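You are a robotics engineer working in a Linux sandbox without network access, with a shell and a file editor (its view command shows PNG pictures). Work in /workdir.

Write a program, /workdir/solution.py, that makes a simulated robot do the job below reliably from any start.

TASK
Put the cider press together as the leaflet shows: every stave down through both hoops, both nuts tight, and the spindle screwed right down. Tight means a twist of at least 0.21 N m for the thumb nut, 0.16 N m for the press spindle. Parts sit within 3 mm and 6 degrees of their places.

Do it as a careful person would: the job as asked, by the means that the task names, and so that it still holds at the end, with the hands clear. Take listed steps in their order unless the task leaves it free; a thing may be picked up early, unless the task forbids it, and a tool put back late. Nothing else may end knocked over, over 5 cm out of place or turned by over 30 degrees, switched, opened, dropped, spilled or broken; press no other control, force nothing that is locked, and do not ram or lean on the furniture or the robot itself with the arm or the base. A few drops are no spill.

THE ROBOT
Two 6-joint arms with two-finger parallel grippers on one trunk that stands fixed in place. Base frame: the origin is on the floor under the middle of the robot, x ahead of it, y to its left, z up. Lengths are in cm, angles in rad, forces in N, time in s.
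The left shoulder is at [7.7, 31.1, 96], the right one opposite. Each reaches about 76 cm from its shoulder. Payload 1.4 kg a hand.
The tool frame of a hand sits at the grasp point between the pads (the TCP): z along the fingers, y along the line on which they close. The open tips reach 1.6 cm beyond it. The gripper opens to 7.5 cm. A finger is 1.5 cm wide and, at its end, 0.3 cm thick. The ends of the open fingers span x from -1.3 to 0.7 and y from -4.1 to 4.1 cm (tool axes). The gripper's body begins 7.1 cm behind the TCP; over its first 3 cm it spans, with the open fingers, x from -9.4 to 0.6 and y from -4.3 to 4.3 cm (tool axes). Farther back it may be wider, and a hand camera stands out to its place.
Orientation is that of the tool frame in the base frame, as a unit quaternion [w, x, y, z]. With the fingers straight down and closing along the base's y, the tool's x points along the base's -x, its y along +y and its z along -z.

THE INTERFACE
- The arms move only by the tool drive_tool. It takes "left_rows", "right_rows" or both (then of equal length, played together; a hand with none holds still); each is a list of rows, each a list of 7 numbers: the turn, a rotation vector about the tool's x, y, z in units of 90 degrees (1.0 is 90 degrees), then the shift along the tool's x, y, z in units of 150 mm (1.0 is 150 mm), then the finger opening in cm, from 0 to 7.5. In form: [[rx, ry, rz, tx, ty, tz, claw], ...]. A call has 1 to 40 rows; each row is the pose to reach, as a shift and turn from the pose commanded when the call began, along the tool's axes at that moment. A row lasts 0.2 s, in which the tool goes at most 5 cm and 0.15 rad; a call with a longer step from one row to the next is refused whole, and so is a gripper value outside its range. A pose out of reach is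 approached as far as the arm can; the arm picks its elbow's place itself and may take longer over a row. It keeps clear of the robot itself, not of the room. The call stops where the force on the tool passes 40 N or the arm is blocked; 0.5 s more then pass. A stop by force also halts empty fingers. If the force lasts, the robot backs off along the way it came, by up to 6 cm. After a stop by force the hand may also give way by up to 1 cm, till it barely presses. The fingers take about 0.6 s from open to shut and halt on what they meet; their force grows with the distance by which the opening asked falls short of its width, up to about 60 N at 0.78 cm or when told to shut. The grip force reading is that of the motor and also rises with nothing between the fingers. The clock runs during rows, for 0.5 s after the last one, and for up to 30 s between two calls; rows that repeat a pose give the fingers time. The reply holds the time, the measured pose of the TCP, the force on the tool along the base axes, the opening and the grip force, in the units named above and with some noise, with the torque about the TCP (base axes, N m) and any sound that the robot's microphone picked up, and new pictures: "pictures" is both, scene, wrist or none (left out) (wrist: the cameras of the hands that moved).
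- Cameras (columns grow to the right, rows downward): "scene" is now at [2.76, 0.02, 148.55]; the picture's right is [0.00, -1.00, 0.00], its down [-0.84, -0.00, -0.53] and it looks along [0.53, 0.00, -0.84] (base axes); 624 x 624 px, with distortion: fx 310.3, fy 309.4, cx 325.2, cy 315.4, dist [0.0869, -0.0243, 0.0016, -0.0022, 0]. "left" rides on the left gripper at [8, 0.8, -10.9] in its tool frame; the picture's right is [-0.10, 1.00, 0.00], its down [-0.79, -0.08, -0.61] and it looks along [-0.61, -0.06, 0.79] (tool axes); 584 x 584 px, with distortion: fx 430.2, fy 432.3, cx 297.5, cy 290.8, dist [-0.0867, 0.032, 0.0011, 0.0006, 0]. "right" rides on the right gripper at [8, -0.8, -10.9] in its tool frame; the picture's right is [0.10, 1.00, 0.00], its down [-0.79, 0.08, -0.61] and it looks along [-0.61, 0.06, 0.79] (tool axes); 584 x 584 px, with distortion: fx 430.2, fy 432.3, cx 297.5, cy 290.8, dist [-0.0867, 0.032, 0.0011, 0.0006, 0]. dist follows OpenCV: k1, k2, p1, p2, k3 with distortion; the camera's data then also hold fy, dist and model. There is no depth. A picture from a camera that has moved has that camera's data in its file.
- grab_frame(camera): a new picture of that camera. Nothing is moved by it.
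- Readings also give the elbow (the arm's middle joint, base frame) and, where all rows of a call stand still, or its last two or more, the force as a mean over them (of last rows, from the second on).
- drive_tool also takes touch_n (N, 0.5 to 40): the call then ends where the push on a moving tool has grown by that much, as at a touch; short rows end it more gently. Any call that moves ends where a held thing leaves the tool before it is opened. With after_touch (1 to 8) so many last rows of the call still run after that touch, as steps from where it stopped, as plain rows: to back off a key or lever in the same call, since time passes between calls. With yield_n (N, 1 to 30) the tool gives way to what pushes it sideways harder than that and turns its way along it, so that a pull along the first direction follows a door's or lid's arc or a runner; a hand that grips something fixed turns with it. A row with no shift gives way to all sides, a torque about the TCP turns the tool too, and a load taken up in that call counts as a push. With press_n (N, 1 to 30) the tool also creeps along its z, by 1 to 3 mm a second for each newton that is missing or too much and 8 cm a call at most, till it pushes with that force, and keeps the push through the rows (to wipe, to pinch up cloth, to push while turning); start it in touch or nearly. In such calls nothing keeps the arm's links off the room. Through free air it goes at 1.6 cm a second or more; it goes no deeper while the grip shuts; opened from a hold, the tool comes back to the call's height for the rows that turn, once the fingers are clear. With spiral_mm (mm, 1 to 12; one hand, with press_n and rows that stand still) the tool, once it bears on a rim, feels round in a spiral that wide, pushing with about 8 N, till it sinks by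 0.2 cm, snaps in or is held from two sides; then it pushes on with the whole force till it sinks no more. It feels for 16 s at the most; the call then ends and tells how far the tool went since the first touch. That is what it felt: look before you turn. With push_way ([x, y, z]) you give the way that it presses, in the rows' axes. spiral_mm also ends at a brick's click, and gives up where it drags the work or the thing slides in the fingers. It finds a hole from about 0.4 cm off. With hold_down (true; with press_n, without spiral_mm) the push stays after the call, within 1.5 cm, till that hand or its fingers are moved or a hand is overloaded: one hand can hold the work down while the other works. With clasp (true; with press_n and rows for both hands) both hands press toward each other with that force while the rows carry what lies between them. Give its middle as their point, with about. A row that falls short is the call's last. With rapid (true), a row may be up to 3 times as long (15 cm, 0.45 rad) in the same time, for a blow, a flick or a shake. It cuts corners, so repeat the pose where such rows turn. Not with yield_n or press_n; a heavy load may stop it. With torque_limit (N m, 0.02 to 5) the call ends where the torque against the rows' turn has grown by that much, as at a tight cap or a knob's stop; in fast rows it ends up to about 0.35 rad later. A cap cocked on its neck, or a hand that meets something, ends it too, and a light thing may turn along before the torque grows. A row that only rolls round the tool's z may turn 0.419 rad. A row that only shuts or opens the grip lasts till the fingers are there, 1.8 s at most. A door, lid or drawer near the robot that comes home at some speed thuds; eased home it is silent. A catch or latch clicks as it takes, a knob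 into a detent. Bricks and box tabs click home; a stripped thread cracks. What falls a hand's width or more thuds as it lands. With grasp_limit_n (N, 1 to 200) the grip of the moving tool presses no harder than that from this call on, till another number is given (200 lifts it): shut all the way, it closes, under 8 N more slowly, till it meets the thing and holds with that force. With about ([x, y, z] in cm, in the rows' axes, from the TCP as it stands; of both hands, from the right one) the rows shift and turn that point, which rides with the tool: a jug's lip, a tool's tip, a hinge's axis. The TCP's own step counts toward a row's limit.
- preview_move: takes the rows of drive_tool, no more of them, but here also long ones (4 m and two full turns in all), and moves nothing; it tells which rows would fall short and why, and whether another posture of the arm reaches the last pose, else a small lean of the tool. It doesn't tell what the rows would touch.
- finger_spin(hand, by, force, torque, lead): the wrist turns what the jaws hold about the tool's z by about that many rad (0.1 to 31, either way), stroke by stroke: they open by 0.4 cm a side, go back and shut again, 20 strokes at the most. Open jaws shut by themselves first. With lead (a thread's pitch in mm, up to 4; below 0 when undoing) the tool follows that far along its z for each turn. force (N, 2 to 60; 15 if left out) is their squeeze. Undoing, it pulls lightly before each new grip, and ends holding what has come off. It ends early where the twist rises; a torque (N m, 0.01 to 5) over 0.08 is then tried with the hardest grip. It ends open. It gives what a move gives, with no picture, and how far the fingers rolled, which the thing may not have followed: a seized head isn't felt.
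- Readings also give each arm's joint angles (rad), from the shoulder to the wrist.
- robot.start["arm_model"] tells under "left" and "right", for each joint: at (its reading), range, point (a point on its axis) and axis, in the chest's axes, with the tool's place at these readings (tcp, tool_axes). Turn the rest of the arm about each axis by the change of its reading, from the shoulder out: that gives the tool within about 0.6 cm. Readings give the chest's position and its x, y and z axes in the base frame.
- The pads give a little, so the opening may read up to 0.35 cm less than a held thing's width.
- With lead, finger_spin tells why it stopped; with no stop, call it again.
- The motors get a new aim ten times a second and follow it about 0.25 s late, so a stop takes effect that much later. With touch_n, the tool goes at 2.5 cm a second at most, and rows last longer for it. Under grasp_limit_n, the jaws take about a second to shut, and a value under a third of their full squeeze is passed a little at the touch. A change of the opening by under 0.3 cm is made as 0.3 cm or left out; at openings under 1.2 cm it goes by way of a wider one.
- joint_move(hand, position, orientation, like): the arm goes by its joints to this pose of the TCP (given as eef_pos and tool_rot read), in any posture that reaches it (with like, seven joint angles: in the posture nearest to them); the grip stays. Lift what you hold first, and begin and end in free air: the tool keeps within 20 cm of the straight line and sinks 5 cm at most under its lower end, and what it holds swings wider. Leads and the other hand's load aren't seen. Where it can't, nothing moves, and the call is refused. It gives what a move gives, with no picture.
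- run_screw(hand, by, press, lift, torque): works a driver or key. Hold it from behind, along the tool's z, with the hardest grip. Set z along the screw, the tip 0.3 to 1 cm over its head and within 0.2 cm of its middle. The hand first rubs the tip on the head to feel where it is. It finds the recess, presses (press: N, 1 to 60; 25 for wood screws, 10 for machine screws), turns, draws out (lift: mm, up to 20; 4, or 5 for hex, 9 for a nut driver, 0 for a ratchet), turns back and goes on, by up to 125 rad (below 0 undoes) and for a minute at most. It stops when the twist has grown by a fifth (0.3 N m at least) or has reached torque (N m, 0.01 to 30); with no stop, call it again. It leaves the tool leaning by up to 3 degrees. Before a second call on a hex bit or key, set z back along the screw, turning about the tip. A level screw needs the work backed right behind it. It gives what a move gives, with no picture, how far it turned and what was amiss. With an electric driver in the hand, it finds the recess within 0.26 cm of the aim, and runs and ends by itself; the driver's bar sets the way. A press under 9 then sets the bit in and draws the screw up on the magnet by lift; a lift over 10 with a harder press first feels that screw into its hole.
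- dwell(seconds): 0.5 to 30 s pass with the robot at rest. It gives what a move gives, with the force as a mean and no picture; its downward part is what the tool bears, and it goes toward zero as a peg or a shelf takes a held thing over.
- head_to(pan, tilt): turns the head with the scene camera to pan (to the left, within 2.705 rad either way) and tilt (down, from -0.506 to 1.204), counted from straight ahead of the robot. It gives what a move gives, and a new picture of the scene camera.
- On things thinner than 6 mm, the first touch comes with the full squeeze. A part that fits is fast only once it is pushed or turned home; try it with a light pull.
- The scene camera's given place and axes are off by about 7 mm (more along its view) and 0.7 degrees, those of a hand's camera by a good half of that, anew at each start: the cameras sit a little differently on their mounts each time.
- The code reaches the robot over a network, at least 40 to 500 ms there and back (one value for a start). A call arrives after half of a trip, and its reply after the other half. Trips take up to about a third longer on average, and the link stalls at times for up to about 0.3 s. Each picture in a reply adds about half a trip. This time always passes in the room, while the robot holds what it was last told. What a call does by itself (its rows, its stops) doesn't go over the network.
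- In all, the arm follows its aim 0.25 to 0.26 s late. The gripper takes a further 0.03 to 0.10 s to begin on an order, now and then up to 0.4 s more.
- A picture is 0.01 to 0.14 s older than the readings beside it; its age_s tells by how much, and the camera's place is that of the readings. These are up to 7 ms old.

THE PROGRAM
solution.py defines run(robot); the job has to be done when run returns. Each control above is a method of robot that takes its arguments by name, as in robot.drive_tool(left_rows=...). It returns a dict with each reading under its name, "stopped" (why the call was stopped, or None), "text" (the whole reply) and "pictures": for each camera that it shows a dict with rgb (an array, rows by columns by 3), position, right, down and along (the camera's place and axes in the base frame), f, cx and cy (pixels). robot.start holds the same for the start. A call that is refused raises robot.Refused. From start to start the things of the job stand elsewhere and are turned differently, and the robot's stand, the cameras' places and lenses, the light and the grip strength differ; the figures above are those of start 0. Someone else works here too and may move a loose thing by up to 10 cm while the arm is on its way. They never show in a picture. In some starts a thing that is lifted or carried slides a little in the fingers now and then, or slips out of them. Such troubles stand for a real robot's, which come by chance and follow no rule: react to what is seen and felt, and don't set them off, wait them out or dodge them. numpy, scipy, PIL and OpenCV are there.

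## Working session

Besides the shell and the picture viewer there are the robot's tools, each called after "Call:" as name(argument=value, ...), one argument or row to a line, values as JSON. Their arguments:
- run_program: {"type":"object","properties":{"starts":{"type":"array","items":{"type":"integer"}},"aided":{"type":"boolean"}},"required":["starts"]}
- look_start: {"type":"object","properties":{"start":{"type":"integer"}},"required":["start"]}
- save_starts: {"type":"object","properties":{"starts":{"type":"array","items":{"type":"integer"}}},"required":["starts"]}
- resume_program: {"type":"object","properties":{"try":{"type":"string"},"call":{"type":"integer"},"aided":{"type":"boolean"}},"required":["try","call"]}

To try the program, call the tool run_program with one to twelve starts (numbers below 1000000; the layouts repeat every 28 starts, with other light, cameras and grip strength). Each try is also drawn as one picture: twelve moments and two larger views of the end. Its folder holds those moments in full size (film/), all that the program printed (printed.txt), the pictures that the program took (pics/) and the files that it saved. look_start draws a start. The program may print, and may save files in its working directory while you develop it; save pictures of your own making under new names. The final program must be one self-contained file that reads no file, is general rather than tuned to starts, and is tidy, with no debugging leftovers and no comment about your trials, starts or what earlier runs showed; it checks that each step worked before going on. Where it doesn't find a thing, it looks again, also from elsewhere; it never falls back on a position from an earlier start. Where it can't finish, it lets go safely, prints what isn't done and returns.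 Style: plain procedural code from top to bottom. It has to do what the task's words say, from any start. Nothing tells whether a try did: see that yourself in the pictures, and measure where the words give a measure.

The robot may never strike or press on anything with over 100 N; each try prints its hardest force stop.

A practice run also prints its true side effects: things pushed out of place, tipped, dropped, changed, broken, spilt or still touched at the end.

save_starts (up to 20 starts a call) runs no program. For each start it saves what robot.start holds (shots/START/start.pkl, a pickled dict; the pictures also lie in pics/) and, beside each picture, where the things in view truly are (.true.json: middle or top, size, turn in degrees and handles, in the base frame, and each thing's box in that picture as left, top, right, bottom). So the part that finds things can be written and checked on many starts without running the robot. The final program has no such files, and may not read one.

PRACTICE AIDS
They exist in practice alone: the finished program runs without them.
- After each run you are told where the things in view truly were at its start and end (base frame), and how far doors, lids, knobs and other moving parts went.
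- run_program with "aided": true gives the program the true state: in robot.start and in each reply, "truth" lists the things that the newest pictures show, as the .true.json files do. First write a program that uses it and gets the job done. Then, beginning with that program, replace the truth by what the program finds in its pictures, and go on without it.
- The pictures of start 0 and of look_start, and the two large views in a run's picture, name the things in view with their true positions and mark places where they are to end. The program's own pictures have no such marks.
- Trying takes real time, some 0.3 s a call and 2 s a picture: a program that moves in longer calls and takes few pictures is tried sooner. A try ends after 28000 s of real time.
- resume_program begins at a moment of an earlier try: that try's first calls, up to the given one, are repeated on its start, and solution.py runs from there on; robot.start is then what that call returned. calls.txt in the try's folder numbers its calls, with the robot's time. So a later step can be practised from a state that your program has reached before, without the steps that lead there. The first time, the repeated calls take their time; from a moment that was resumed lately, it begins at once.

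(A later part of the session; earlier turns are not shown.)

```bash
cd /workdir && cat p/08_work.py; cat mk.sh fk.sh ev.sh w.sh; ls p
```

```text
# ---------------------------------------------------------------- taking and fitting parts

def relook(cams, thing, least=.33):
    """Looks at a standing thing again, allowing for ever more that it has moved. If it is not there, it counts as lost."""
    base = base_of(thing)
    neighbours = [other for other in others_than([]) if not other['hand'] and norm(pivot(base_of(other)) - pivot(thing)) < 22]
    for shift, angle, astray, worth in ((.08, .005, 0, least), (.8, .1, 0, .33 * (least > 0)), (.08, .005, base is not thing, .42)):
        teams = [([thing], worth), (with_riders(base), worth if base is thing else .33)]
        if see_anew(cams, [(base, spread(shift, angle, 0, 0)), (thing, astray * spread(.6, .1))], teams, neighbours):
            return True
    lose(thing if fits(with_riders(base), .3) else base)
    return False


def best_opening(hand, T, openings):
    """The one of some openings that leaves the fingers most room on their way to or from a grip at T."""
    way = np.array([[backed(T, back)] * len(openings) for back in (0, 1, 2, 4, APPROACH)])
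    gap = clearance(hand, way, openings, obstacles())
    return openings[(np.minimum(gap, 1.2).mean(0) + 4 * np.minimum(gap.min(0) - .1, 0) + .02 * openings).argmax()]


def grasp(thing, plan):
    """Grips a thing where it stands, and tells whether that worked."""
    hand, grip, planned = plan['hand'], plan['grip'], thing['T']
    opening = best_opening(hand, planned @ grip, np.minimum(plan['across'] + np.arange(JAW_GAP, 3, .25), 7.5))
    if not travel(hand, backed(planned @ grip, APPROACH), opening, then=[planned @ grip]):
        return False
    for back, step in ((3., 1.), (0., .6)):
        # Where other things hide it, as in the rack, they show where it is.
        in_sight = shown(hand, tool(hand), carried(thing['T'], SKIN[thing['kind']]), bodies_of(others_than([thing])))
        trace('in sight', thing['kind'], in_sight)
        if not relook([snap(hand)], thing, 0 if in_sight < .12 or base_of(thing)['kind'] == 'rack' else .33):
            return False
        moved = twist_to(planned, thing['T'])
        if norm(moved[:3]) > .6 or norm(moved[3:]) > .1:
            return False
        # The beam's bush is so low that the fingertips have to bear on the beam.
        goal = raised(thing['T'] @ grip, -.4 * (thing['kind'] == 'beam' and plan['across'] < 3))
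        if clearance(hand, backed(goal, np.arange(3.)[:, None]), opening, obstacles([thing])).min() < -.15:
            return False
        if stopped := glide(hand, backed(goal, back), step):
            break
    trace('at grip', thing['kind'], twist_to(goal, tool(hand)), NOW['reply'][hand + '_wrist_force'])
    if not stopped:
        set_jaws(hand, 0., grasp_limit_n=200)
    trace('width', width(hand), plan['across'], opening, NOW['reply'][hand + '_grip_force'])
    if stopped or abs(width(hand) + .1 - plan['across']) > .45:
        set_jaws(hand, opening)
        withdraw(hand)
        doubt(base_of(thing), spread(.5, .05, 0, 0))
        lose(thing)
        return False
    return True


def take(thing, plan):
    """Grips a part and lifts it. Tells whether that worked."""
    if not grasp(thing, plan):
        return False
    hand, grip = plan['hand'], plan['grip']
    thing['home'] = thing['T'], thing['on'], lift_for(thing)
    lift, off = lift_for(thing), twist_to(np.eye(4), inv(tool(hand)) @ thing['T'] @ grip) * [1, 0, 1, 0, 1, 0]
    T = twisted(np.eye(4), off) @ inv(grip)
    if thing['kind'] == 'spindle' and abs(T[1, 2]) < .5:
        T = pose(rot(T[1, 2] * np.cross(EY, T[:3, 2])), UP) @ shifted(T, -UP)
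    settle_thing(thing, T, spread(.12, .025), hand=hand)
    thing.update(seat=None, across=width(hand) + .1)
    set_load(hand, MASS[thing['kind']])
    glide(hand, raised(aimed(hand), lift), 1.)
    return True


def let_go(hand, T, cov, on=None):
    """Opens the hand, believing its load to come to rest at T, and draws back."""
    thing = held(hand)
    set_jaws(hand, width(hand) + .8)
    settle_thing(thing, T, cov, on)
    set_load(hand, 0.)
    # A finger that rubs over or under a lying part would drag it along.
    if not on and not upright(T):
        set_jaws(hand, best_opening(hand, aimed(hand), np.minimum(width(hand) + np.arange(0, 2.2, .35), 7.5)))
    withdraw(hand)


def misfit(thing, seat):
    """How far a part is from its seat: sideways (at its fitting points), in height, and in tilt."""
    D = inv(seat_pose(seat)) @ where(thing)
    points = np.array([[-ROD, 0, 0], [ROD, 0, 0]]) if thing['kind'] in ('hoop', 'beam') else np.zeros((1, 3))
    D = D @ TURNED_OVER[thing['kind']] if D[2, 2] < 0 and thing['kind'] in TURNED_OVER else D
    there = carried(D, points)
    return norm(there[:, None, :2] - points[:, :2]).min(1).max(), there[:, 2].max(), np.arccos(min(D[2, 2], 1))


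def see_held(hand, eyes, at_press):
    """Measures where a hand's load is, against the press or against whatever else shows. Tells whether it was seen."""
    thing, pan, cams, best = held(hand), of_kind('pan')[0], [snap(eye) for eye in eyes], 0
    for slip, angle, shift in ((.08, .015, .03), (.6, .15, .5), (1.2, .4, .1), (.3, .1, 1.5)):
        doubts = [(thing, np.diag([slip, .03, slip, angle / 3, angle, angle / 3]) ** 2), (pan, spread(shift, shift / 10, 0, 0) * at_press)]
        teams = [([thing], max(best + .08, .33))] + [(press(), .33)] * at_press
        # A middling fit may be a wrong one, so the part is then also tried where it may have slid to.
        if best < .5 and see_anew(cams, doubts, teams, [] if at_press else others_than([])):
            best = thing['worth']
    if not best and at_press and sum(part['points'] for part in press()) > 100 and not fits(press(), .33):
        lose(pan)
    return best > 0


def feasible(hand, poses):
    """Tells whether a hand can take poses and open a little there."""
    return ease(hand, poses).min(0) > 0 and clearance(hand, poses, width(hand) + .6, obstacles()).min(0) > -.05


def wiggle(hand, goal):
    """Eases a part that catches on an edge with small circles. Returns why the robot stopped, if it did."""
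    circles = np.r_[.28 * turn(UP, np.arange(16) * np.pi / 4)[:, :, 0], np.zeros((2, 3))]
    return play({hand: commands_for(hand, shifted(goal, circles))}, free=False)


def fit_in(thing, plan, seat):
    """Lowers a held part to its seat, checking by sight that it goes in. Tells whether it is there, still held."""
    hand, kind = plan['hand'], thing['kind']
    way_round, entry = inv(seat_pose(seat)) @ plan['goal'], ENTRY[kind]

    def above(height):
        return raised(seat_pose(seat) @ way_round, height) @ inv(thing['T'])

    heights = np.array([entry + 1, CLEAR[kind] + 1.5, entry / 2, plan['drop']])
    way = above(heights)
    if not travel(hand, way[1], then=way):
        return False
    mouths = [[-ROD, 0, 0], [ROD, 0, 0]] if kind in ('hoop', 'beam') else [[0, 0, 0]]
    marks = carried(raised(seat_pose(seat), entry + 5.6 * (kind == 'hoop')), mouths)
    eyes = eyes_on(hand, np.vstack([around(mark, 1) for mark in marks]), way)
    if not see_held(hand, eyes, True):
        return False
    for _ in range(5):
        if not feasible(hand, above(heights)):
            trace('not feasible', kind)
            return False
        glide(hand, above(entry + .7), 1.)
        if not see_held(hand, eyes, True):
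            return False
        trace('over', kind, misfit(thing, seat))
        for _ in range(3):
            glide(hand, above(entry + .35), .2)
            trace('near', kind, misfit(thing, seat))
            if misfit(thing, seat)[0] < .13:
                break
            glide(hand, above(entry + 1.), .4)
        depth = min(entry - plan['drop'], 1.)
        inside = above(entry - min(depth + .15, 1.))
        stopped = glide(hand, inside, .15)
        trace('felt', kind, misfit(thing, seat), NOW['reply'][hand + '_wrist_force'])
        if not stopped and misfit(thing, seat)[1] > entry - .55 * depth:
            stopped = wiggle(hand, inside)
            trace('wiggled', kind, misfit(thing, seat), NOW['reply'][hand + '_wrist_force'])
        COV[AT[hand][WANDER], AT[hand][WANDER]] += np.repeat([.2, .006], 3) ** 2
        seen = see_held(hand, eyes, True)
        trace('in', kind, misfit(thing, seat), seen)
        if seen and not stopped and misfit(thing, seat)[1] < entry - .55 * depth:
            stopped = glide(hand, above(plan['drop'] + .1), .5)
            trace('down', kind, misfit(thing, seat), NOW['reply'][hand + '_wrist_force'])
            # The beam may catch on the rods just where it is let go.
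            if not stopped and (kind == 'beam' or misfit(thing, seat)[1] > plan['drop'] + .55):
                stopped = wiggle(hand, above(plan['drop'] - .35 * (kind == 'beam')))
                trace('eased', misfit(thing, seat), NOW['reply'][hand + '_wrist_force'])
            if not stopped and misfit(thing, seat)[1] < plan['drop'] + .55:
                return True
        glide(hand, raised(aimed(hand), entry + 1 - misfit(thing, seat)[1]), .5)
        fade(hand, 0.)
        doubt(thing, spread(.3, .05))
    return False


def set_down(thing, goal):
    """Puts a held part on the table, and tells whether it has left the hand."""
    hand = thing['hand']
    if travel(hand, raised(goal, 2.5) @ inv(thing['T']), then=[goal @ inv(thing['T'])]):
        see_held(hand, [hand], False)
        if feasible(hand, raised(goal, np.array([0, 2.])) @ inv(thing['T'])):
            glide(hand, goal @ inv(thing['T']), .5)
            let_go(hand, goal, spread(.25, .04, 0, 0))
            # A part that lies may have rolled or tipped, so it is looked for afresh.
            if relook([snap(hand)], thing) and not upright(goal):
                lose(thing)
    return not held(hand)


def put_aside(thing):
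    """Empties a hand on to a free place on the table, or else puts its load back where it came from."""
    hand = thing['hand']
    for way in RESTS[thing['kind']]:
        goals = np.array([alike(thing['kind'], T) for T in free_places(thing, way, 150)]).reshape(-1, 4, 4)
        tools = raised(goals @ inv(thing['T']), np.array([[0], [2.5]]))
        good = np.flatnonzero(ease(hand, tools).min(0, initial=9) > .1)[:300]
        good = good[clearance(hand, tools[0, good], width(hand) + 1, obstacles()) > .3]
        for i in good[np.argsort(norm(tools[0, good, :3, 3] - tool(hand)[:3, 3]))[:3]]:
            if set_down(thing, goals[i]):
                return
    T, on, lift = thing['home']
    over = raised(T, lift) @ inv(thing['T'])
    if norm(twist_to(over, aimed(hand))) > 1 and not travel(hand, over):
        raise RuntimeError('there is no place to put the ' + thing['kind'] + ' down')
    trace('PUT BACK', thing['kind'])
    glide(hand, raised(over, -lift), .3)
    let_go(hand, T, spread(.25, .04, 0, 0), on)
    relook([snap(hand)], thing)


def relay(thing, plan):
    """Moves a part to another place on the table, and tells whether that worked."""
    trace('RELAY', thing['kind'], plan['hand'], plan['worth'], thing['T'][:3, 3], plan['goal'][:3, 3])
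    try:
        taken = take(thing, plan)
        if taken and not set_down(thing, plan['goal']):
            put_aside(thing)
        return taken
    except InterruptedError as mishap:
        print('Looking again:', mishap)
        return False


def fetch(thing, plan):
    """Hooks a fingertip into a part that is too far away to be gripped, and draws it nearer."""
    hand, planned = plan['hand'], thing['T']
    trace('FETCH', thing['kind'], hand, plan['worth'], plan['way'])
    if travel(hand, raised(planned @ plan['over'], 2.), 1.5) and relook([snap(hand)], thing) and norm(twist_to(planned, thing['T'])[:3]) < .6:
        set_jaws(hand, 0., grasp_limit_n=LIGHT_GRIP)
        glide(hand, raised(thing['T'] @ plan['over'], -.6), .5, free=False)
        glide(hand, shifted(aimed(hand), plan['way']), .5, free=False)
        glide(hand, raised(aimed(hand), 2.5), .5)
        settle_thing(thing, shifted(thing['T'], plan['way']), spread(1., .2, 0, 0))
        set_jaws(hand, 5.)
        relook([snap(hand)], thing)


def lasso(thing):
    """Lowers the hoop frame round a small part that is too far away to be gripped, and pulls that part nearer."""
    hoop = of_kind('hoop')[0]
    plan = lasso_plan(hoop, thing, pick_options(hoop, hoop['T'], ANY_GRIPS))
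    trace('LASSO', thing['kind'], plan and (plan['hand'], plan['worth']))
    if not plan:
        possible = lasso_plan(hoop, thing, [(hand, *ANY_GRIPS['hoop'][:2], -ANY_GRIPS['hoop'][2]) for hand in HANDS])
        if plan := possible and relay_plan(hoop, lambda T: lasso_plan(hoop, thing, pick_options(hoop, T, ANY_GRIPS)), [0 * EX]):
            relay(hoop, plan)
        return
    hand, planned = plan['hand'], thing['T']
    if not take(hoop, plan):
        return
    way = shifted(plan['goal'], np.array([plan['rise'] * UP, 0 * UP, plan['way']])) @ inv(hoop['T'])
    eyes = travel(hand, way[0], then=way) and eyes_on(hand, around(pivot(thing), 2), way)
    if eyes and see_held(hand, eyes, False) and relook([snap(eye) for eye in eyes], thing, .2):
        goal = shifted(plan['goal'], twist_to(planned, thing['T'])[:3])
        if norm(twist_to(goal, plan['goal'])) < 1 and not glide(hand, goal @ inv(hoop['T']), .5):
            glide(hand, shifted(aimed(hand), plan['way']), .5, free=False)
            glide(hand, shifted(aimed(hand), -unit(plan['way'])), .5)
            glide(hand, raised(aimed(hand), plan['rise']), .6)
            settle_thing(thing, shifted(thing['T'], plan['way'] - .7 * unit(plan['way'])), spread(1., .01, 0))
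            relook([snap(eye) for eye in eyes], thing)
    put_aside(hoop)


def seated(thing, seat):
    """Tells whether a part is in its seat, or on the start of its thread."""
    aside, high, tilt = misfit(thing, seat)
    return aside < .35 and high < THREAD_TOP.get(thing['kind'], 0) + .35 and tilt < .1


def seat_part(thing, plan, seat):
    """Takes a part to its seat, lets go, and looks where it has come to rest."""
    hand, kind = plan['hand'], thing['kind']
    trace('PLAN', kind, hand, plan['worth'], plan['across'], plan['drop'], np.degrees(np.arccos(-(plan['goal'] @ plan['grip'])[2, 2])))
    way_round = inv(seat_pose(seat)) @ plan['goal']
    try:
        if take(thing, plan) and fit_in(thing, plan, seat):
            let_go(hand, raised(seat_pose(seat) @ way_round, THREAD_TOP.get(kind, 0.)), spread(.08, .01, .5, .03), seat['on'])
            relook([snap(eye) for eye in HANDS], thing)
            trace('SEATED', kind, not thing['lost'] and seated(thing, seat), misfit(thing, seat))
        elif held(hand):
            put_aside(thing)
    except InterruptedError as mishap:
        print('Looking again:', mishap)


def loose_parts():
    return [thing for thing in THINGS if thing['kind'] in MASS and not thing['seat'] and base_of(thing)['kind'] != 'rack']


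def uncover():
    """Moves the parts that lean on something, since what could not be found may lie under them."""
    for thing in loose_parts() if lost_things() else []:
        ways = RESTS[thing['kind']]
        tilts = np.arccos(np.clip([thing['T'][2, 2], *(rot(way)[2, 2] for way in ways)], -1, 1))
        if not thing['lost'] and not thing['on'] and np.abs(tilts[1:] - tilts[0]).min() > .07:
            if plan := relay_plan(thing, lambda T: dict(worth=9), ways):
                relay(thing, plan)


def bring_nearer(loose, seats):
    """Moves one of some parts, none of which can be taken straight to a seat, or else has it looked for afresh."""
    thing = min(loose, key=lambda thing: thing['tries'])
    thing['tries'] += 1
    if thing['tries'] > 9:
        raise RuntimeError('I cannot reach to put in the ' + thing['kind'])
    # A light part may be laid down for a new grip; a heavy one that is upright stays so.
    heavy = thing['kind'] in ('hoop', 'beam')
    ways, middle = RESTS[thing['kind']][:1 if heavy and upright(thing['T']) else None], seat_pose(seats[0])[:3, 3]
    plan = relay_plan(thing, lambda T: next(filter(None, (seat_plan(thing, seat, T) for seat in seats[:2])), None), ways)
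    if not plan and not upright(thing['T']):
        plan = relay_plan(thing, lambda T: dict(worth=9) if upright(T) else raising_plan(thing, T), ways)
    if plan := plan or relay_plan(thing, lambda T: dict(worth=.6 - .02 * norm(T[:3, 3] - middle)), ways):
        relay(thing, plan)
    elif blocking := [other for other in loose_parts() if best_pick(thing)[0] < 0 < min(best_pick(thing, [other])[0], best_pick(other)[0])]:
        if plan := relay_plan(blocking[0], lambda T: dict(worth=.02 * norm(T[:3, 3] - pivot(thing))), RESTS[blocking[0]['kind']]):
            relay(blocking[0], plan)
    elif plan := hook_plan(thing):
        fetch(thing, plan)
    elif not thing['on']:
        lose(thing)


def fill(kind, seats):
    """Puts a part of a kind into each of the seats, in their order where that can be done."""
    for _ in range(2 * len(seats) + 12):
        search()
        for seat in seats:
            for thing in of_kind(kind):
                if not thing['seat'] and seated(thing, seat) and not any(other['seat'] is seat for other in THINGS):
                    settle_thing(thing, thing['T'], spread(.06, .01), seat['on'])
                    thing['seat'] = seat
        free = [seat for seat in seats if not any(thing['seat'] is seat for thing in THINGS)]
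        if not free:
            return
        loose = [thing for thing in of_kind(kind) if not thing['seat']]
        loose.sort(key=lambda thing: (base_of(thing)['kind'] == 'rack', from_arms(pivot(thing))))
        loose = [thing for thing in loose if base_of(thing)['kind'] == 'pan'] or loose[:4]
        for seat in free:
            plans = [(plan, thing) for thing in loose if (plan := seat_plan(thing, seat, thing['T']))]
            if plans:
                plan, thing = max(plans, key=lambda item: item[0]['worth'])
                seat_part(thing, plan, seat)
                thing['tries'] += 1
                break
        else:
            bring_nearer(loose, free)
    raise RuntimeError('the ' + kind + ' does not go in')
#!/bin/bash
# mk.sh files... : practice build
cd /workdir; cat p/0*.py p/dev.py "$@" > solution.py; python -c "import ast;ast.parse(open('solution.py').read())"; python -m pyflakes solution.py 2>/dev/null | head
#!/bin/bash
# fk.sh layout[:seed]... : fake on two cores
cd /workdir; export OMP_NUM_THREADS=1
printf '%s\n' "$@" | xargs -P 2 -I{} bash -c 'a={}; k=${a%%:*}; [[ $a == *:* ]] && export SEED=${a##*:}; timeout 1500 python fake.py $k > /tmp/fk_$a.txt 2>&1; cat /tmp/fk_$a.txt | tr -d "\n\047" | sed "s/The press is put together./OK/; s/fell \[\] //; s/moved \[\] //; s/reach 0//; s/fetch 0 //; s/lasso 0 //" | cut -c1-300; echo' | grep .
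#!/bin/bash
# ev.sh run : the main events of a run
grep -E "SNAPSHOT|PUT BACK|SLIPPED|RELAY|FETCH|LASSO|STOP|refuted|TROUBLE|not feasible|SEATED.*False|DRAG |VIEWS|SOUND" /workdir/runs/$1/out.txt | awk '{k=$3; if(k==p && (k=="STOP"||k=="VIEWS")){n++; if(n>1) next} else {if(n>1) print "   ... " n-1 " more"; n=0} p=k; print}' | cut -c1-${2:-150}
w () 
{ 
    awk -F'[][ ]' -v a=$2 -v b=$3 '$2>=a && $2<=b' runs/$1/out.txt | grep -v " spot\|truth-b" | cut -c1-${4:-130}
}
01_geometry.py
02_shapes.py
03_edges.py
04_belief.py
05_moves.py
06_find.py
07_plan.py
07b_look.py
08_work.py
09_screw.py
09b_pan.py
09c_run.py
dev.py
x1.py
x10.py
x11.py
x12.py
x2.py
x3.py
x4.py
x5.py
x6.py
x7.py
x8.py
x9.py
```

```bash
cd /workdir && cat p/dev.py; cat fake.py; cat lib.py | head -60
```

```text
import pickle, time, os, sys
np.set_printoptions(precision=2, suppress=True, linewidth=200, formatter={'float': lambda x: '%.2f' % x})
DEV = dict(n=0, t0=time.time(), truth={}, pics=[], save=True, out=open('out.txt', 'a'))
NAMES = {'press pan': 'pan', 'hoop frame': 'hoop', 'stave': 'stave', 'wooden plunger': 'plunger', 'crossbeam': 'beam', 'spacer sleeve': 'sleeve', 'thumb nut': 'nut', 'press spindle': 'spindle'}
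MIDDLE = dict(pan=[0, -1.4, 9], hoop=[0, 0, 3.1], stave=[0, 0, 4.5], plunger=[0, 0, 5.25], beam=[0, 0, 1.15], sleeve=[0, 0, 2.8], nut=[0, 0, .8], spindle=[0, 0, 4.05])
def fmt(a):
    if isinstance(a, (float, np.floating)): return '%.2f' % a
    if isinstance(a, (tuple, list)): return '(' + ' '.join(fmt(x) for x in a) + ')'
    return str(a)
def trace(*a):
    print('[%d %.0f]' % (DEV['n'], NOW['reply']['time_s']), *map(fmt, a), file=DEV['out'], flush=True)
def trace_play(commands, reply, stopped, options):
    if stopped: trace('STOP', list(commands), stopped[:150], [reply[h + '_wrist_force'] for h in commands])
def trace_match(cams, edges, w, shift): DEV['match'] = cams, edges, w, shift
def overlay(cam, edge, w, shift):
    im = cv2.resize(np.clip(cam['rgb'][..., ::-1], 0, 255).astype(np.uint8), None, fx=2, fy=2, interpolation=cv2.INTER_CUBIC)
    for p, wi in zip((edge['uv'] + edge['n'] * shift[:, None] + .5) * 2 - .5, w):
        cv2.circle(im, (int(p[0] * 16), int(p[1] * 16)), 18, (255, 80, 0) if wi > .25 else (0, 255, 255), -1, cv2.LINE_AA, 4)
    return im if cam['name'] == 'scene' else im[::-1, ::-1]
def trace_see(cams, group, points, worth, u):
    DEV['fits'] = DEV.get('fits', 0) + 1
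    trace('  see%d' % DEV['fits'], '+'.join(c['name'][0] for c in cams), ' '.join('%s:%d/%.2f' % (t['kind'][:3], n, w) for t, n, w in zip(group, points, worth) if n or t is group[0]), '|u|=%.1f' % norm(u))
    if DEV['save'] and points.sum():
        _, edges, w, shift = DEV['match']; cut = np.cumsum([len(e['uv']) for e in edges])[:-1]
        os.makedirs('o', exist_ok=True)
        cv2.imwrite('o/%03d.jpg' % DEV['fits'], np.hstack([overlay(*a) for a in zip(cams, edges, np.split(w, cut), np.split(shift, cut))]), [cv2.IMWRITE_JPEG_QUALITY, 80])
def truth_of(thing):
    c = carried(where(thing), [MIDDLE.get(thing['kind'], [0, 0, 0])])[0]
    cand = [t for t in DEV.get('last_truth', []) if NAMES.get(t['name']) == thing['kind']]
    if cand:
        t = min(cand, key=lambda t: norm(np.array(t['centre']) - c)); return np.array(t['centre']) - c, t.get('tilt')
def trace_belief(group):
    t = truth_of(group[0])
    if t and group[0]['kind'] != 'pan':
        p = truth_of(of_kind('pan')[0]); trace('    truth-belief', group[0]['kind'], t[0], 'tilt', t[1], 'pan', p and p[0])
class Spy:
    def __init__(self, robot): self.robot, self.start, self.Refused = robot, robot.start, robot.Refused; DEV['last_truth'] = robot.start.get('truth', [])
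    def __getattr__(self, name):
        def call(**k):
            DEV['n'] += 1; r = getattr(self.robot, name)(**k)
            if r.get('truth'): DEV['last_truth'] = r['truth']
            extra = {a: b for a, b in r.items() if 'sound' in a or 'heard' in a or 'micro' in a}
            if extra: trace('SOUND', extra)
            for a in r:
                if a not in DEV.setdefault('keys', set(self.start)): DEV['keys'].add(a); trace('newkey', a, str(r[a])[:80])
            return r
        return call
def snapshot(tag):
    pickle.dump(dict(n=DEV['n'], NOW={k: v for k, v in NOW.items() if k != 'robot'}, STATE=STATE, COV=COV, THINGS=THINGS, MOUNT=MOUNT), open('snap_%s.pkl' % tag, 'wb'))
    trace('SNAPSHOT', tag, 'call', DEV['n'], 'real %.0f cpu %.0f' % (time.time() - DEV['t0'], time.process_time()))
def restore(robot, path):
    d = widen(pickle.load(open(path, 'rb'))); NOW.update(d['NOW'], robot=robot); STATE[:] = d['STATE']; COV[:] = d['COV']; THINGS[:] = d['THINGS']; MOUNT.update(d['MOUNT']); DEV['n'] = d['n']
def trace_arms():
    for h in HANDS:
        x = STATE[AT[h]]; d = np.degrees
        trace(h, 'base', x[:3], d(x[3:6]), 'zeros', d(x[ZEROS]), 'give', d(x[GIVE]), 'tool', x[TOOL][:3], d(x[TOOL][3:]), 'mount', MOUNT[h][:3, 3])
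def trace_spot(kind, T, like, edges, propped, gap, possible):
    DEV.setdefault('spots', []).append((kind, T, like, edges, propped, possible)); trace('    spot', kind, carried(T, [MIDDLE.get(kind, [0, 0, 0])])[0], 'yaw %.0f tilt %.0f' % (np.degrees(heading(T[:3, 0])), np.degrees(np.arccos(np.clip(T[2, 2], -1, 1)))), like, edges, 'P' * propped, gap, '' if possible else 'no')
def trace_views(thing, cams, any_way):
    if any_way and DEV['save']:
        DEV['views'] = DEV.get('views', 0) + 1; trace('  VIEWS', DEV['views'], thing['kind'], [c['name'] for c in cams], [(t['centre'], t.get('tilt')) for t in DEV.get('last_truth', []) if NAMES.get(t['name']) == thing['kind'] and (thing['kind'] != 'stave' or t.get('tilt', 0) > 3)])
        pickle.dump(dict(cams=[{k: np.clip(v, 0, 255).astype(np.uint8) if k == 'rgb' else v for k, v in c.items() if k not in ('planes', 'looks', 'signs')} for c in cams], index=[t is thing for t in THINGS].index(True), truth=DEV.get('last_truth'),
                         NOW={k: v for k, v in NOW.items() if k not in ('robot', 'reply')}, reply={k: v for k, v in NOW['reply'].items() if k != 'pictures'}, STATE=STATE, COV=COV, THINGS=THINGS, MOUNT=MOUNT), open('views%d.pkl' % DEV['views'], 'wb'))
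def trace_robot(robot): return Spy(robot)
def trace_stage(tag, seats):
    NOW['seats'] = seats; snapshot(tag)
    if tag == 'end':
        for t in THINGS:
            if t['seat']: trace('final', t['kind'], misfit(t, t['seat']))
        trace('undone', undone())
def trace_trouble():
    import traceback; trace('TROUBLE', traceback.format_exc())
def resync(robot, path):
    restore(robot, path)
    for t in THINGS: t.setdefault('tries', 0)
    take_readings(robot.start)
    for h in HANDS: NOW['command'][h] = NOW['reading'][h]; NOW['calm'][h] = 0; NOW['opening'][h] = max(width(h), .1); fade(h, 0.)
    return NOW['seats']
def attempt(f):
    try: f()
    except (RuntimeError, InterruptedError) as e: print('Stopped', e); trace_trouble()
    park(); trace_stage('end', NOW['seats'])
def widen(d):
    """Snapshots of the older, smaller state."""
    if len(d['STATE']) == 64:
        old = np.r_[np.arange(29), 33 + np.arange(29), 66 + np.arange(6 + 6 * 24)]; S, C = np.zeros(len(STATE)), np.zeros(COV.shape)
        S[old[:64]], C[np.ix_(old, old)] = d['STATE'], d['COV']
        for h in HANDS: S[AT[h][MOST]] = np.log(.16); C[AT[h][SHIFT], AT[h][SHIFT]] = .25
        for t in d['THINGS']: t['at'] = t['at'] + 8
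        d.update(STATE=S, COV=C)
    return d
# kinematic stand-in for the robot: no pictures, perfect tracking. usage: python fake.py layouts...
import os, sys, glob
os.chdir('/workdir/f')
exec(''.join(open(f).read() for f in sorted(glob.glob('/workdir/p/0*.py'))) + open('/workdir/p/dev.py').read() + open('/workdir/map.py').read())
SLIP = float(os.environ.get('SLIP', 0)); SEED = int(os.environ.get('SEED', 0))
class Refused(Exception): pass
class Fake:
    Refused = Refused
    def __init__(self, k):
        self.start = pickle.load(open(f'/workdir/shots/{k}/start.pkl', 'rb')); self.r = dict(self.start); self.t = 0
        self.T = {h: pose(Rotation.from_quat(np.roll(self.start[h + '_tool_rot'], -1)).as_matrix(), self.start[h + '_eef_pos']) for h in HANDS}
    def drive_tool(self, **k):
        r = dict(self.r); r['stopped'] = None; f = 3 if k.get('rapid') else 1
        for h in HANDS:
            rows = np.array(k.get(h + '_rows', []))
            if not len(rows): continue
            assert len(rows) <= 40 and 0 <= rows[0, 6] <= 7.5
            D = np.concatenate([np.eye(4)[None], pose(rot(rows[:, :3] * np.pi / 2), rows[:, 3:6] * 15)])
            assert norm(np.diff(D[:, :3, 3], axis=0)).max() <= 5 * f and norm(rotvec(D[1:, :3, :3] @ np.swapaxes(D[:-1, :3, :3], 1, 2))).max() <= .15 * f
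            T = self.T[h] @ D; s = slack(inverse(h, T[1:])).min()
            if s < -.01: trace('FAKE out of reach', h, s, sys._getframe(3).f_code.co_name, sys._getframe(4).f_code.co_name)
            slip = held(h) and sys._getframe(3).f_code.co_name == 'travel' and RNG.random() < SLIP
            if slip: T = T[:RNG.integers(2, len(T) + 1)]; held(h)['fell'] = True; r['stopped'] = 'left the tool'
            self.T[h] = T[-1]; r[h + '_eef_pos'] = T[-1, :3, 3]; r[h + '_tool_rot'] = np.roll(Rotation.from_matrix(T[-1, :3, :3]).as_quat(), 1)
            r[h + '_gripper_width'] = rows[-1, 6] if rows[-1, 6] > 0 else (DEV.get('across', 0) - .1) * (not slip); n = len(rows)
            r[h + '_ft_torque'] = [0, 0, .5 * (k.get('grasp_limit_n', 0) > 20)]
        self.t += .2 * n + .7; r['time_s'] = self.t; self.r = r; return r
    def grab_frame(self, camera): self.t += .3; return self.start
def see(cams, teams, company=()):
    group = [t for team, _ in [*teams, (company, 0)] for t in team]
    for t in group: t.update(worth=.6, points=50)
    return True
def review(cam): return cam
def scan(towards): return dict(name='scene')
def spot(thing, cams, any_way):
    if thing.pop('fell', False):
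        ways = RESTS[thing['kind']]; room = known_room()
        for k in range(3000):
            p = pivot(thing) * [1, 1, 0] + RNG.normal(0, 3 + k / 200, 3) * [1, 1, 0]; p[2] = floor_under(p[None])[0]
            T = resting(thing['kind'], ways[RNG.integers(len(ways)) * (thing['kind'] != 'hoop')], p, RNG.uniform(0, 6.3)); P = carried(T, SKIN[thing['kind']])
            if gaps(P, 0., room).min() > -.1 and inland(P).min() > 0: break
        thing['T'] = T; trace('FELL', thing['kind'], T[:3, 3], 'tilt', np.degrees(np.arccos(T[2, 2])), 'gap', gaps(P + UP, 0., room).min())
    elif thing['was']: thing['on'] = thing['was'][1]
    for t in with_riders(thing): t['lost'] = False
    return True
_print = print
def print(*a, **k):
    if not str(a[0]).startswith(('Looking again', 'Not done')): _print(*a, **dict(k, end=k.get('end', '\n' if 't=' in str(a[0]) or 'file' in k else ' ')))
def snapshot(tag):
    DEV['seats'] = NOW['seats'] or DEV.get('seats')
    trace('STAGE', tag, 'cpu %.0f' % (time.process_time() - DEV['cpu']))
    if tag == os.environ.get('UNTIL'): raise KeyboardInterrupt('until')
    if tag in ('survey', 'pan', 'end'): DEV['maps'].append(draw_map(THINGS, NOW['table'])[:300, 45:465].copy())
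def snap(name): DEV['snaps'] += 1; return dict(name=name, T=tool(name) @ MOUNT[name])
_grasp, _screw, _drag, _let_go = grasp, screw, drag, let_go
MOVE = float(os.environ.get('MOVE', 0))
def grasp(thing, plan):
    DEV['across'] = plan['across']
    if not thing['on'] and thing['kind'] in MASS and not DEV.get('moved') and RNG.random() < MOVE:
        room = prism_set([(BULK[t['kind']], t['T']) for t in others_than([thing]) if not t['hand']])
        for k in range(100):
            T = shifted(thing['T'], turn(UP, RNG.uniform(0, 6.3))[:, 0] * RNG.uniform(5, 10)); P = carried(T, SKIN[thing['kind']])
            if gaps(P, 0., room).min() > 1 and inland(P).min() > 2 and from_arms(T[:3, 3]) < max(68, from_arms(thing['T'][:3, 3])):
                trace('MOVED', thing['kind'], thing['T'][:3, 3], T[:3, 3]); thing['T'] = T; DEV['moved'] = True; return False
    return _grasp(thing, plan)
def drag(rod, way):
    _drag(rod, way); pan = of_kind('pan')[0]
    if SEED:
        T = swung(shifted(pan['T'], RNG.normal(0, .35, 3) * [1, 1, 0]), carried(pan['T'], [rod * EX])[0], RNG.normal(0, .07))
        if pan_gaps(T, [t for t in others_than([pan]) if not t['on']]).min() > 0: pan['T'] = T
def let_go(hand, T, cov, on=None):
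    thing = held(hand); _let_go(hand, T, cov, on)
    if SEED and not on: thing['T'] = swung(shifted(T, RNG.normal(0, .12, 3) * [1, 1, 0]), T[:3, 3], RNG.normal(0, .03))
def screw(thing, tighten): DEV['across'] = THREAD[thing['kind']]['across']; return _screw(thing, tighten)
def survey():
    TH, NOW['table'], NOW['walls'] = pickle.load(open(f'/workdir/d/things{K}.pkl', 'rb')); THINGS[:] = TH
    for i, t in enumerate(THINGS): t.setdefault('was', None); t['tries'] = 0; t['at'] = len(STATE) + 6 * i + np.arange(6)
    THINGS[:] = [t for t in THINGS if not t['lost']]
    if SEED:
        for h in HANDS:
            z = RNG.normal(0, [.055, .03, .04]); STATE[AT[h][ZEROS[3:]]] = z; STATE[AT[h][SHIFT]] += np.array([[24.6, 0, 0], [0, 9, -5], [-3.2, 0, 0]]) @ z + RNG.normal(0, .3, 3)
        common = RNG.normal(0, .6, 3)
        for t in THINGS:
            if not t['on']:
                d = (common + RNG.normal(0, .15, 3)) * [1, 1, 0]
                for r in with_riders(t): r['T'] = shifted(r['T'], d)
    T, (deep, wide) = NOW['table']; sh = carried(inv(T), list(SHOULDER.values()))[:, 1]
    NOW['walls'] = [(np.array([[x, y, -TABLE, 100, a, b, 0, 99] for x, y, a, b in [(deep + 15, 0, 10, 150)] + [(0, s * max(wide + 15, (s * sh).max() + 55), 150, 10) for s in (-1, 1)]]), T)]
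    park()
for K in map(int, sys.argv[1:]):
    DEV.update(n=0, moved=False, snaps=0, out=open(f'fake{K}_{SEED}.txt', 'w'), cpu=time.process_time(), maps=[])
    print(K, SEED, end=' '); RNG = np.random.default_rng(K + 100 * SEED); RANDOM = np.random.default_rng(SEED)
    try: run(Fake(K))
    except Exception: import traceback; traceback.print_exc()
    L = open(f'fake{K}_{SEED}.txt').read()
    print('   t=%.0f calls=%d pics=%d cpu=%.0f' % (NOW['reply']['time_s'], DEV['n'], DEV['snaps'], time.process_time() - DEV['cpu']), 'awk %.1f' % awkwardness(of_kind('pan')[0]['T']), 'drags', L.count('DRAG '), 'fetch', L.count('FETCH'), 'lasso', L.count('LASSO'), 'relays', [l.split()[3] for l in L.splitlines() if 'RELAY' in l], 'minworth %.2f' % min([float(l.split()[5]) for l in L.splitlines() if 'PLAN' in l] + [9]), 'drops', [l.split()[7][:3] for l in L.splitlines() if 'PLAN stave' in l and l.split()[7] != '0.00'], 'strokes', [l.split()[5][:-3] for l in L.splitlines() if 'STROKES' in l], 'moved', [l.split()[3] for l in L.splitlines() if 'MOVED' in l], 'fell', [l.split()[3] for l in L.splitlines() if 'FELL' in l], 'reach', L.count('FAKE'), flush=True)
    pickle.dump(dict(n=0, NOW={k: v for k, v in NOW.items() if k != 'robot'}, STATE=STATE, COV=COV, THINGS=THINGS, MOUNT=MOUNT, seats=DEV.get('seats')), open(f'end{K}_{SEED}.pkl', 'wb'))
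    im = np.hstack((DEV['maps'] * 3)[:3]); cv2.putText(im, str(K), (5, 25), 0, .8, (0, 0, 0), 2); cv2.imwrite(f'/workdir/v/fake{K}.png', im)
# exec this to get the program's functions for offline work
import os, sys, glob
os.makedirs('/workdir/f', exist_ok=True); os.chdir('/workdir/f')
exec(''.join(open(f).read() for f in sorted(glob.glob('/workdir/p/0*.py'))) + open('/workdir/p/dev.py').read() + open('/workdir/map.py').read())
DEV.update(out=sys.stdout, save=False); NOW['gains'] = dict.fromkeys(AT, 1.)
def load_views(path):
    d = widen(pickle.load(open(path, 'rb'))); NOW.update(d['NOW'], reply=d['reply']); STATE[:] = d['STATE']; COV[:] = d['COV']; THINGS[:] = d['THINGS']; MOUNT.update(d['MOUNT']); DEV['last_truth'] = d['truth']
    cams = []
    for c in d['cams']:
        rgb = c['rgb'].astype(np.float32); planes = np.dstack([rgb.mean(2), rgb[..., 0] - rgb[..., 1], rgb[..., 2] - rgb[..., 1]])
        c = dict(c, rgb=rgb, planes=cv2.GaussianBlur(planes, (0, 0), .7)); T, blind = c['T'], c['blind']
        global camera_pose
        keep = camera_pose; camera_pose = lambda cam: T; add_colours(c); camera_pose = keep; c['blind'] = blind; cams.append(c)
    return THINGS[d['index']], cams
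def load_snap(path):
    d = widen(pickle.load(open(path, 'rb'))); NOW.update(d['NOW']); STATE[:] = d['STATE']; COV[:] = d['COV']; THINGS[:] = d['THINGS']; MOUNT.update(d['MOUNT'])
    return d.get('seats') or NOW.get('seats')
```

```bash
cd /workdir && for d in runs/*; do s=${d##*start}; if [ $((s % 28)) -eq 14 ]; then echo "$d: $(tail -4 $d/printed.txt | head -1 | cut -c1-100)"; [ -f $d/out.txt ] && grep -E "DRAGS|DRAG |pan at|slots" $d/out.txt | cut -c1-220; fi; done; head -c 1500 runs/046_start1022/calls.txt; wc -l runs/046_start1022/calls.txt
```

```text
runs/013_start42: 
runs/026_start126: Stopped: I cannot reach to put in the nut
[28 60] DRAGS 1 19.54 ((-8.50 [-3.00 -5.20]) (8.50 [0.00 -12.00])) 23.92 (plunger)
[39 96] DRAG -8.50 [-3.00 -5.20 0.00] (left 0.02)
[55 139] pan at [55.66 -12.29 73.70] [0.06 0.48 -0.29 -0.00 0.01 0.05] 18.48
[55 139] DRAG 8.50 [3.88 -14.49 0.00] (right 0.02)
[68 173] pan at [59.28 -19.14 73.74] [0.37 1.13 0.03 -0.01 -0.00 -0.14] 27.74
[68 173] DRAG -8.50 [-6.00 -10.39 0.00] (right 0.02)
[81 208] pan at [53.68 -23.26 73.76] [0.34 1.57 0.00 0.01 0.00 0.14] 24.49
[81 208] DRAG 8.50 [-0.78 -2.90 0.00] (right 0.02)
[94 238] pan at [53.03 -24.80 73.77] [-0.05 0.30 -0.02 -0.00 -0.00 -0.00] 25.22
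[94 238] DRAGS 0 25.22 ((-8.50 [6.00 10.39]) (8.50 [-3.11 11.59])) 15.87 ()
[105 288] DRAG -8.50 [6.00 10.39 0.00] (right 0.02)
[118 321] pan at [53.09 -25.02 73.83] [-0.56 -0.50 0.04 0.00 -0.00 0.01] 25.42
[118 321] DRAG -8.50 [6.00 10.39 0.00] (right 0.02)
[131 356] pan at [57.19 -20.06 73.76] [-0.58 0.94 -0.05 -0.00 0.00 0.09] 24.65
[131 356] DRAG 8.50 [-3.11 11.59 0.00] (right 0.02)
[145 394] pan at [54.86 -14.35 73.81] [-0.20 -0.93 0.03 0.01 -0.00 0.04] 18.99
[145 394] DRAG -8.50 [-1.55 5.80 0.00] (left 0.02)
[159 433] pan at [52.39 -12.45 73.86] [-0.05 -0.51 0.04 -0.00 0.00 -0.07] 15.88
[185 486] slots (-9 0.53 0.65 0.59 0.59 0.53 0.18 -9 0.48 0.50)
runs/029_start154: Looking again: the beam has slipped out
[51 116] DRAGS 1 21.46 ((-8.50 [0.00 -19.00]) (8.50 [-7.50 12.99])) 17.25 (plunger)
[64 157] DRAG -8.50 [-2.33 -8.69 0.00] (right 0.02)
[79 199] pan at [55.17 -15.12 73.89] [-0.29 1.10 -0.10 0.00 0.00 0.13] 21.54
[79 199] DRAG -8.50 [6.00 -10.39 0.00] (right 0.02)
[94 234] pan at [55.42 -15.57 73.92] [-0.39 0.05 -0.01 -0.01 -0.01 -0.02] 22.49
[94 234] DRAG -8.50 [6.00 -10.39 0.00] (right 0.02)
[109 274] pan at [57.15 -22.11 73.89] [-1.36 0.87 -0.06 0.00 0.00 0.08] 28.68
[109 274] DRAG 8.50 [-4.50 7.79 0.00] (right 0.02)
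[124 311] pan at [56.98 -17.56 73.93] [1.25 -0.55 0.04 -0.00 0.00 0.17] 22.89
[124 311] DRAG 8.50 [-5.20 3.00 0.00] (right 0.02)
[139 352] pan at [54.62 -15.77 73.93] [0.50 0.02 0.00 0.00 0.00 0.06] 19.78
[139 352] DRAGS 0 19.78 ((-8.50 [-2.12 2.12])) 17.23 ()
[157 409] DRAG -8.50 [-2.12 2.12 0.00] (right 0.02)
[172 453] pan at [53.39 -15.57 73.94] [0.17 -0.06 -0.01 -0.00 0.00 -0.01] 18.74
[172 453] DRAG -8.50 [-1.50 2.60 0.00] (right 0.02)
[187 493] pan at [53.08 -15.60 73.93] [-0.03 -0.06 -0.02 -0.00 -0.00 -0.02] 18.55
[187 493] DRAG 8.50 [-2.12 2.12 0.00] (right 0.02)
[204 543] pan at [52.93 -15.07 73.95] [0.19 -0.11 -0.03 -0.00 -0.00 0.02] 18.07
[204 543] DRAG -8.50 [-2.12 2.12 0.00] (right 0.02)
[220 588] pan at [52.36 -15.41 73.93] [0.06 -0.13 -0.03 -0.00 -0.00 -0.02] 17.89
[248 654] slots (-9 0.50 0.44 0.21 0.21 0.49 0.59 0.59 0.59 0.48)
runs/033_start154: The press is put together.
[60 122] DRAGS 1 21.57 ((-8.50 [0.00 -19.00]) (8.50 [-7.50 12.99])) 17.35 (plunger)
[73 165] DRAG -8.50 [3.00 -5.20 0.00] (right 0.02)
[90 215] pan at [61.47 -14.51 73.91] [0.06 -0.03 -0.08 0.00 -0.00 0.03] 26.08
[90 215] DRAG -8.50 [0.00 -15.00 0.00] (right 0.02)
[110 272] pan at [56.46 -23.90 73.94] [-1.89 1.58 0.02 0.00 0.00 0.28] 28.68
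[110 272] DRAG 8.50 [-6.36 6.36 0.00] (right 0.02)
[126 316] pan at [52.82 -19.33 73.91] [0.57 -0.10 -0.01 0.00 0.00 0.01] 21.01
[126 316] DRAG 8.50 [-1.55 5.80 0.00] (right 0.02)
[142 358] pan at [51.52 -14.48 73.96] [-0.30 0.02 0.04 0.00 0.00 -0.00] 16.64
[142 358] DRAGS 0 16.64 () () ()
[187 493] slots (-9 0.51 0.49 0.21 0.21 0.58 0.59 0.59 0.65 0.58)
runs/035_start210: Trouble: I cannot find the spindle
[60 106] DRAGS 1 20.77 ((-8.50 [-2.33 -8.69]) (8.50 [0.00 -12.00])) 26.13 (plunger)
[73 146] DRAG -8.50 [-2.33 -8.69 0.00] (right 0.02)
[90 188] pan at [54.30 -15.14 74.00] [-0.26 1.14 -0.02 -0.00 0.01 0.12] 21.09
[90 188] DRAG -8.50 [6.00 -10.39 0.00] (right 0.02)
[106 227] pan at [54.60 -15.87 73.92] [-0.53 0.11 -0.09 -0.00 -0.00 -0.01] 22.67
[106 227] DRAG -8.50 [6.00 -10.39 0.00] (right 0.02)
[128 281] pan at [56.10 -22.96 73.92] [-1.65 0.80 -0.02 -0.00 0.00 0.11] 27.25
[128 281] DRAG 8.50 [-2.33 8.69 0.00] (right 0.02)
[144 320] pan at [54.23 -15.29 73.95] [-0.77 0.13 0.00 0.00 0.01 -0.13] 20.13
[144 320] DRAG -8.50 [0.00 -9.00 0.00] (right 0.02)
[166 379] pan at [47.17 -24.45 74.00] [-5.85 -0.89 0.03 0.01 -0.00 0.70] 23.58
[166 379] DRAGS 0 23.58 ((8.50 [3.11 11.59]) (-8.50 [-5.80 -1.55]) (8.50 [-0.78 2.90])) 9.74 ()
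[179 418] DRAG 8.50 [3.11 11.59 0.00] (left 0.02)
[204 493] pan at [41.30 -12.26 73.99] [-5.96 1.24 -0.05 -0.00 0.01 -0.70] 9.82
[204 493] DRAG -8.50 [2.90 -0.78 0.00] (left 0.02)
[222 541] pan at [41.66 -13.48 73.97] [-0.82 0.58 -0.03 -0.00 0.00 -0.00] 9.23
[250 597] slots (0.74 0.70 0.63 0.81 0.81 0.68 0.55 0.56 0.53 0.52)
runs/036_start210: The press is put together.
[60 103] DRAGS 1 20.84 ((-8.50 [-2.33 -8.69]) (8.50 [0.00 -12.00])) 26.18 (plunger)
[73 146] DRAG -8.50 [0.00 -6.00 0.00] (right 0.02)
[89 185] pan at [57.01 -14.38 73.94] [-0.64 0.58 -0.08 -0.00 0.00 0.08] 21.17
[89 185] DRAG 8.50 [0.00 -12.00 0.00] (right 0.02)
[105 222] pan at [56.74 -21.29 73.97] [0.45 0.93 0.03 0.00 0.00 -0.05] 25.15
[105 222] DRAG -8.50 [-1.50 -2.60 0.00] (left 0.02)
[121 262] pan at [55.53 -22.54 73.97] [-0.11 0.41 0.00 -0.00 0.00 0.02] 25.21
[121 262] DRAG -8.50 [-0.78 -2.90 0.00] (right 0.02)
[138 304] pan at [54.11 -23.90 73.97] [0.14 0.57 -0.00 0.00 0.00 0.02] 25.25
[138 304] DRAGS 0 25.25 ((8.50 [3.11 11.59]) (-8.50 [-6.00 10.39])) 14.74 ()
[183 447] DRAG 8.50 [4.50 7.79 0.00] (right 0.02)
[198 486] pan at [56.40 -25.19 73.94] [-0.11 -1.68 -0.00 0.00 0.00 0.15] 28.55
[198 486] DRAG 8.50 [0.00 9.00 0.00] (right 0.02)
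[214 522] pan at [58.29 -20.25 73.92] [0.62 -0.98 -0.01 -0.00 0.00 0.13] 32.20
[214 522] DRAG -8.50 [-4.50 7.79 0.00] (right 0.02)
[230 561] pan at [55.02 -15.94 73.89] [-0.13 -1.04 -0.03 -0.00 -0.00 -0.10] 20.18
[230 561] DRAG -8.50 [-1.55 5.80 0.00] (right 0.02)
[246 601] pan at [52.68 -12.47 73.92] [-0.35 -0.93 0.01 -0.00 0.00 3.09] 16.11
[274 659] slots (-9 0.46 0.69 0.57 0.61 0.57 0.30 0.25 0.48 0.51)
runs/036_start322: The press is put together.
[60 114] DRAGS 1 20.89 ((-8.50 [-2.33 -8.69]) (8.50 [0.00 -12.00])) 26.07 (plunger)
[73 159] DRAG -8.50 [-2.33 -8.69 0.00] (right 0.02)
[90 205] pan at [54.46 -15.00 74.05] [-0.32 1.14 0.02 -0.00 0.01 0.13] 21.55
[90 205] DRAG 8.50 [2.33 -8.69 0.00] (right 0.02)
[111 262] pan at [55.69 -20.17 73.98] [-0.21 0.62 -0.06 0.00 -0.00 -0.06] 23.61
[111 262] DRAG 8.50 [1.55 -5.80 0.00] (right 0.02)
[127 303] pan at [56.98 -23.01 74.00] [0.26 0.52 0.02 -0.00 0.00 -0.04] 26.55
[127 303] DRAGS 0 26.55 ((8.50 [0.00 15.00]) (-8.50 [-3.00 5.20])) 16.82 ()
[146 374] DRAG 8.50 [0.00 15.00 0.00] (right 0.02)
[162 419] pan at [57.57 -14.15 73.91] [0.19 -1.69 -0.10 -0.00 -0.00 0.13] 24.72
[162 419] DRAG -8.50 [-3.00 5.20 0.00] (left 0.02)
[179 466] pan at [54.48 -12.04 73.99] [0.28 -0.73 0.05 0.00 0.00 -0.05] 17.17
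[179 466] DRAG -8.50 [-0.78 2.90 0.00] (left 0.02)
[196 511] pan at [53.09 -10.64 74.02] [-0.03 -0.56 0.05 -0.01 -0.01 -0.03] 15.20
[219 561] slots (0.64 0.30 -9 0.51 0.52 -9 0.60 0.70 0.59 0.61)
runs/045_start462: hoop seated
[64 110] DRAGS 1 20.40 ((8.50 [0.00 -15.00]) (-8.50 [-4.24 -4.24])) 26.02 (plunger sleeve)
[90 202] DRAG 8.50 [0.00 -15.00 0.00] (right 0.02)
[106 240] pan at [59.64 -18.77 73.91] [0.73 1.02 -0.08 -0.01 0.00 -0.14] 30.32
[106 240] DRAG -8.50 [-4.50 -7.79 0.00] (right 0.02)
[122 278] pan at [55.52 -21.89 73.90] [0.50 0.77 -0.03 0.01 -0.00 0.08] 24.73
[122 278] DRAG -8.50 [-0.78 -2.90 0.00] (left 0.02)
[142 328] pan at [54.33 -24.37 73.90] [-0.15 0.37 -0.03 0.00 -0.00 0.02] 25.74
[142 328] DRAGS 0 25.74 ((8.50 [6.00 10.39]) (-8.50 [-6.00 10.39]) (8.50 [-1.50 2.60])) 14.93 ()
[162 400] DRAG 8.50 [6.00 10.39 0.00] (right 0.02)
[178 444] pan at [64.32 -21.78 73.87] [3.10 -4.14 -0.04 0.00 0.00 0.66] 37.98
[178 444] DRAG -8.50 [-7.50 12.99 0.00] (right 0.02)
[194 482] pan at [59.91 -14.05 73.91] [0.34 -1.11 0.03 -0.01 -0.00 -0.14] 24.10
[194 482] DRAG -8.50 [-3.00 0.00 0.00] (right 0.02)
[210 516] pan at [56.76 -15.37 73.89] [0.16 -0.54 -0.04 0.00 0.00 -0.07] 21.37
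[210 516] DRAG -8.50 [-1.55 5.80 0.00] (left 0.02)
[227 558] pan at [54.36 -12.36 73.95] [-0.01 -0.88 0.02 -0.00 0.00 -0.04] 17.29
[227 558] DRAG 8.50 [0.00 3.00 0.00] (right 0.02)
[245 604] pan at [54.53 -10.82 73.90] [0.12 -0.26 -0.04 0.00 -0.00 0.01] 16.48
runs/046_start1022: Trouble: I cannot reach to put in the stave
1 0.1 s grab_frame
2 3.1 s drive_tool
3 6.1 s drive_tool
4 7.4 s head_to
5 9.1 s head_to
6 11.3 s head_to
7 13.2 s head_to
8 21.3 s drive_tool
9 21.4 s grab_frame
10 21.5 s grab_frame
11 24.0 s drive_tool
12 24.0 s grab_frame
13 24.1 s grab_frame
14 26.2 s head_to
15 29.2 s drive_tool
16 29.3 s grab_frame
17 29.4 s grab_frame
18 31.8 s drive_tool
19 31.8 s grab_frame
20 32.0 s grab_frame
21 33.3 s head_to
22 36.0 s drive_tool
23 36.0 s grab_frame
24 36.1 s grab_frame
25 38.7 s drive_tool
26 38.7 s grab_frame
27 38.8 s grab_frame
28 41.2 s head_to
29 44.3 s drive_tool
30 44.4 s grab_frame
31 44.5 s grab_frame
32 46.8 s drive_tool
33 46.9 s grab_frame
34 47.0 s grab_frame
35 48.3 s head_to
36 52.5 s drive_tool
37 52.6 s grab_frame
38 57.3 s drive_tool
39 57.4 s grab_frame
40 60.9 s drive_tool
41 61.0 s grab_frame
42 62.9 s drive_tool
43 62.9 s grab_frame
44 73.7 s drive_tool
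45 73.8 s grab_frame
46 76.0 s drive_tool
47 76.1 s grab_frame
48 78.7 s drive_tool
49 79.9 s drive_tool
50 81.1 s drive_tool
51 83.9 s drive_tool
52 84.0 s grab_frame
53 84.5 s grab_frame
54 87.0 s drive_tool
55 92.0 s drive_tool
56 93.2 s drive_tool
57 95.3 s drive_tool
58 95.4 s grab_frame
59 102.1 s drive_tool
60 102.2 s grab_frame
61 104.9 s drive_tool
62 106.1 s drive_tool
63 108.3 s drive_tool
64 108.4 s grab_frame
65 133.4 s drive_tool
66 133.7 s grab_frame
67 135.8 s drive_tool
68 135.9 s grab_frame
69 138.4 s drive_tool
70 139.6 s drive_tool
71 140.8 s drive_tool
72 142.8 s drive_tool
73 142.8 s g1108 runs/046_start1022/calls.txt
```

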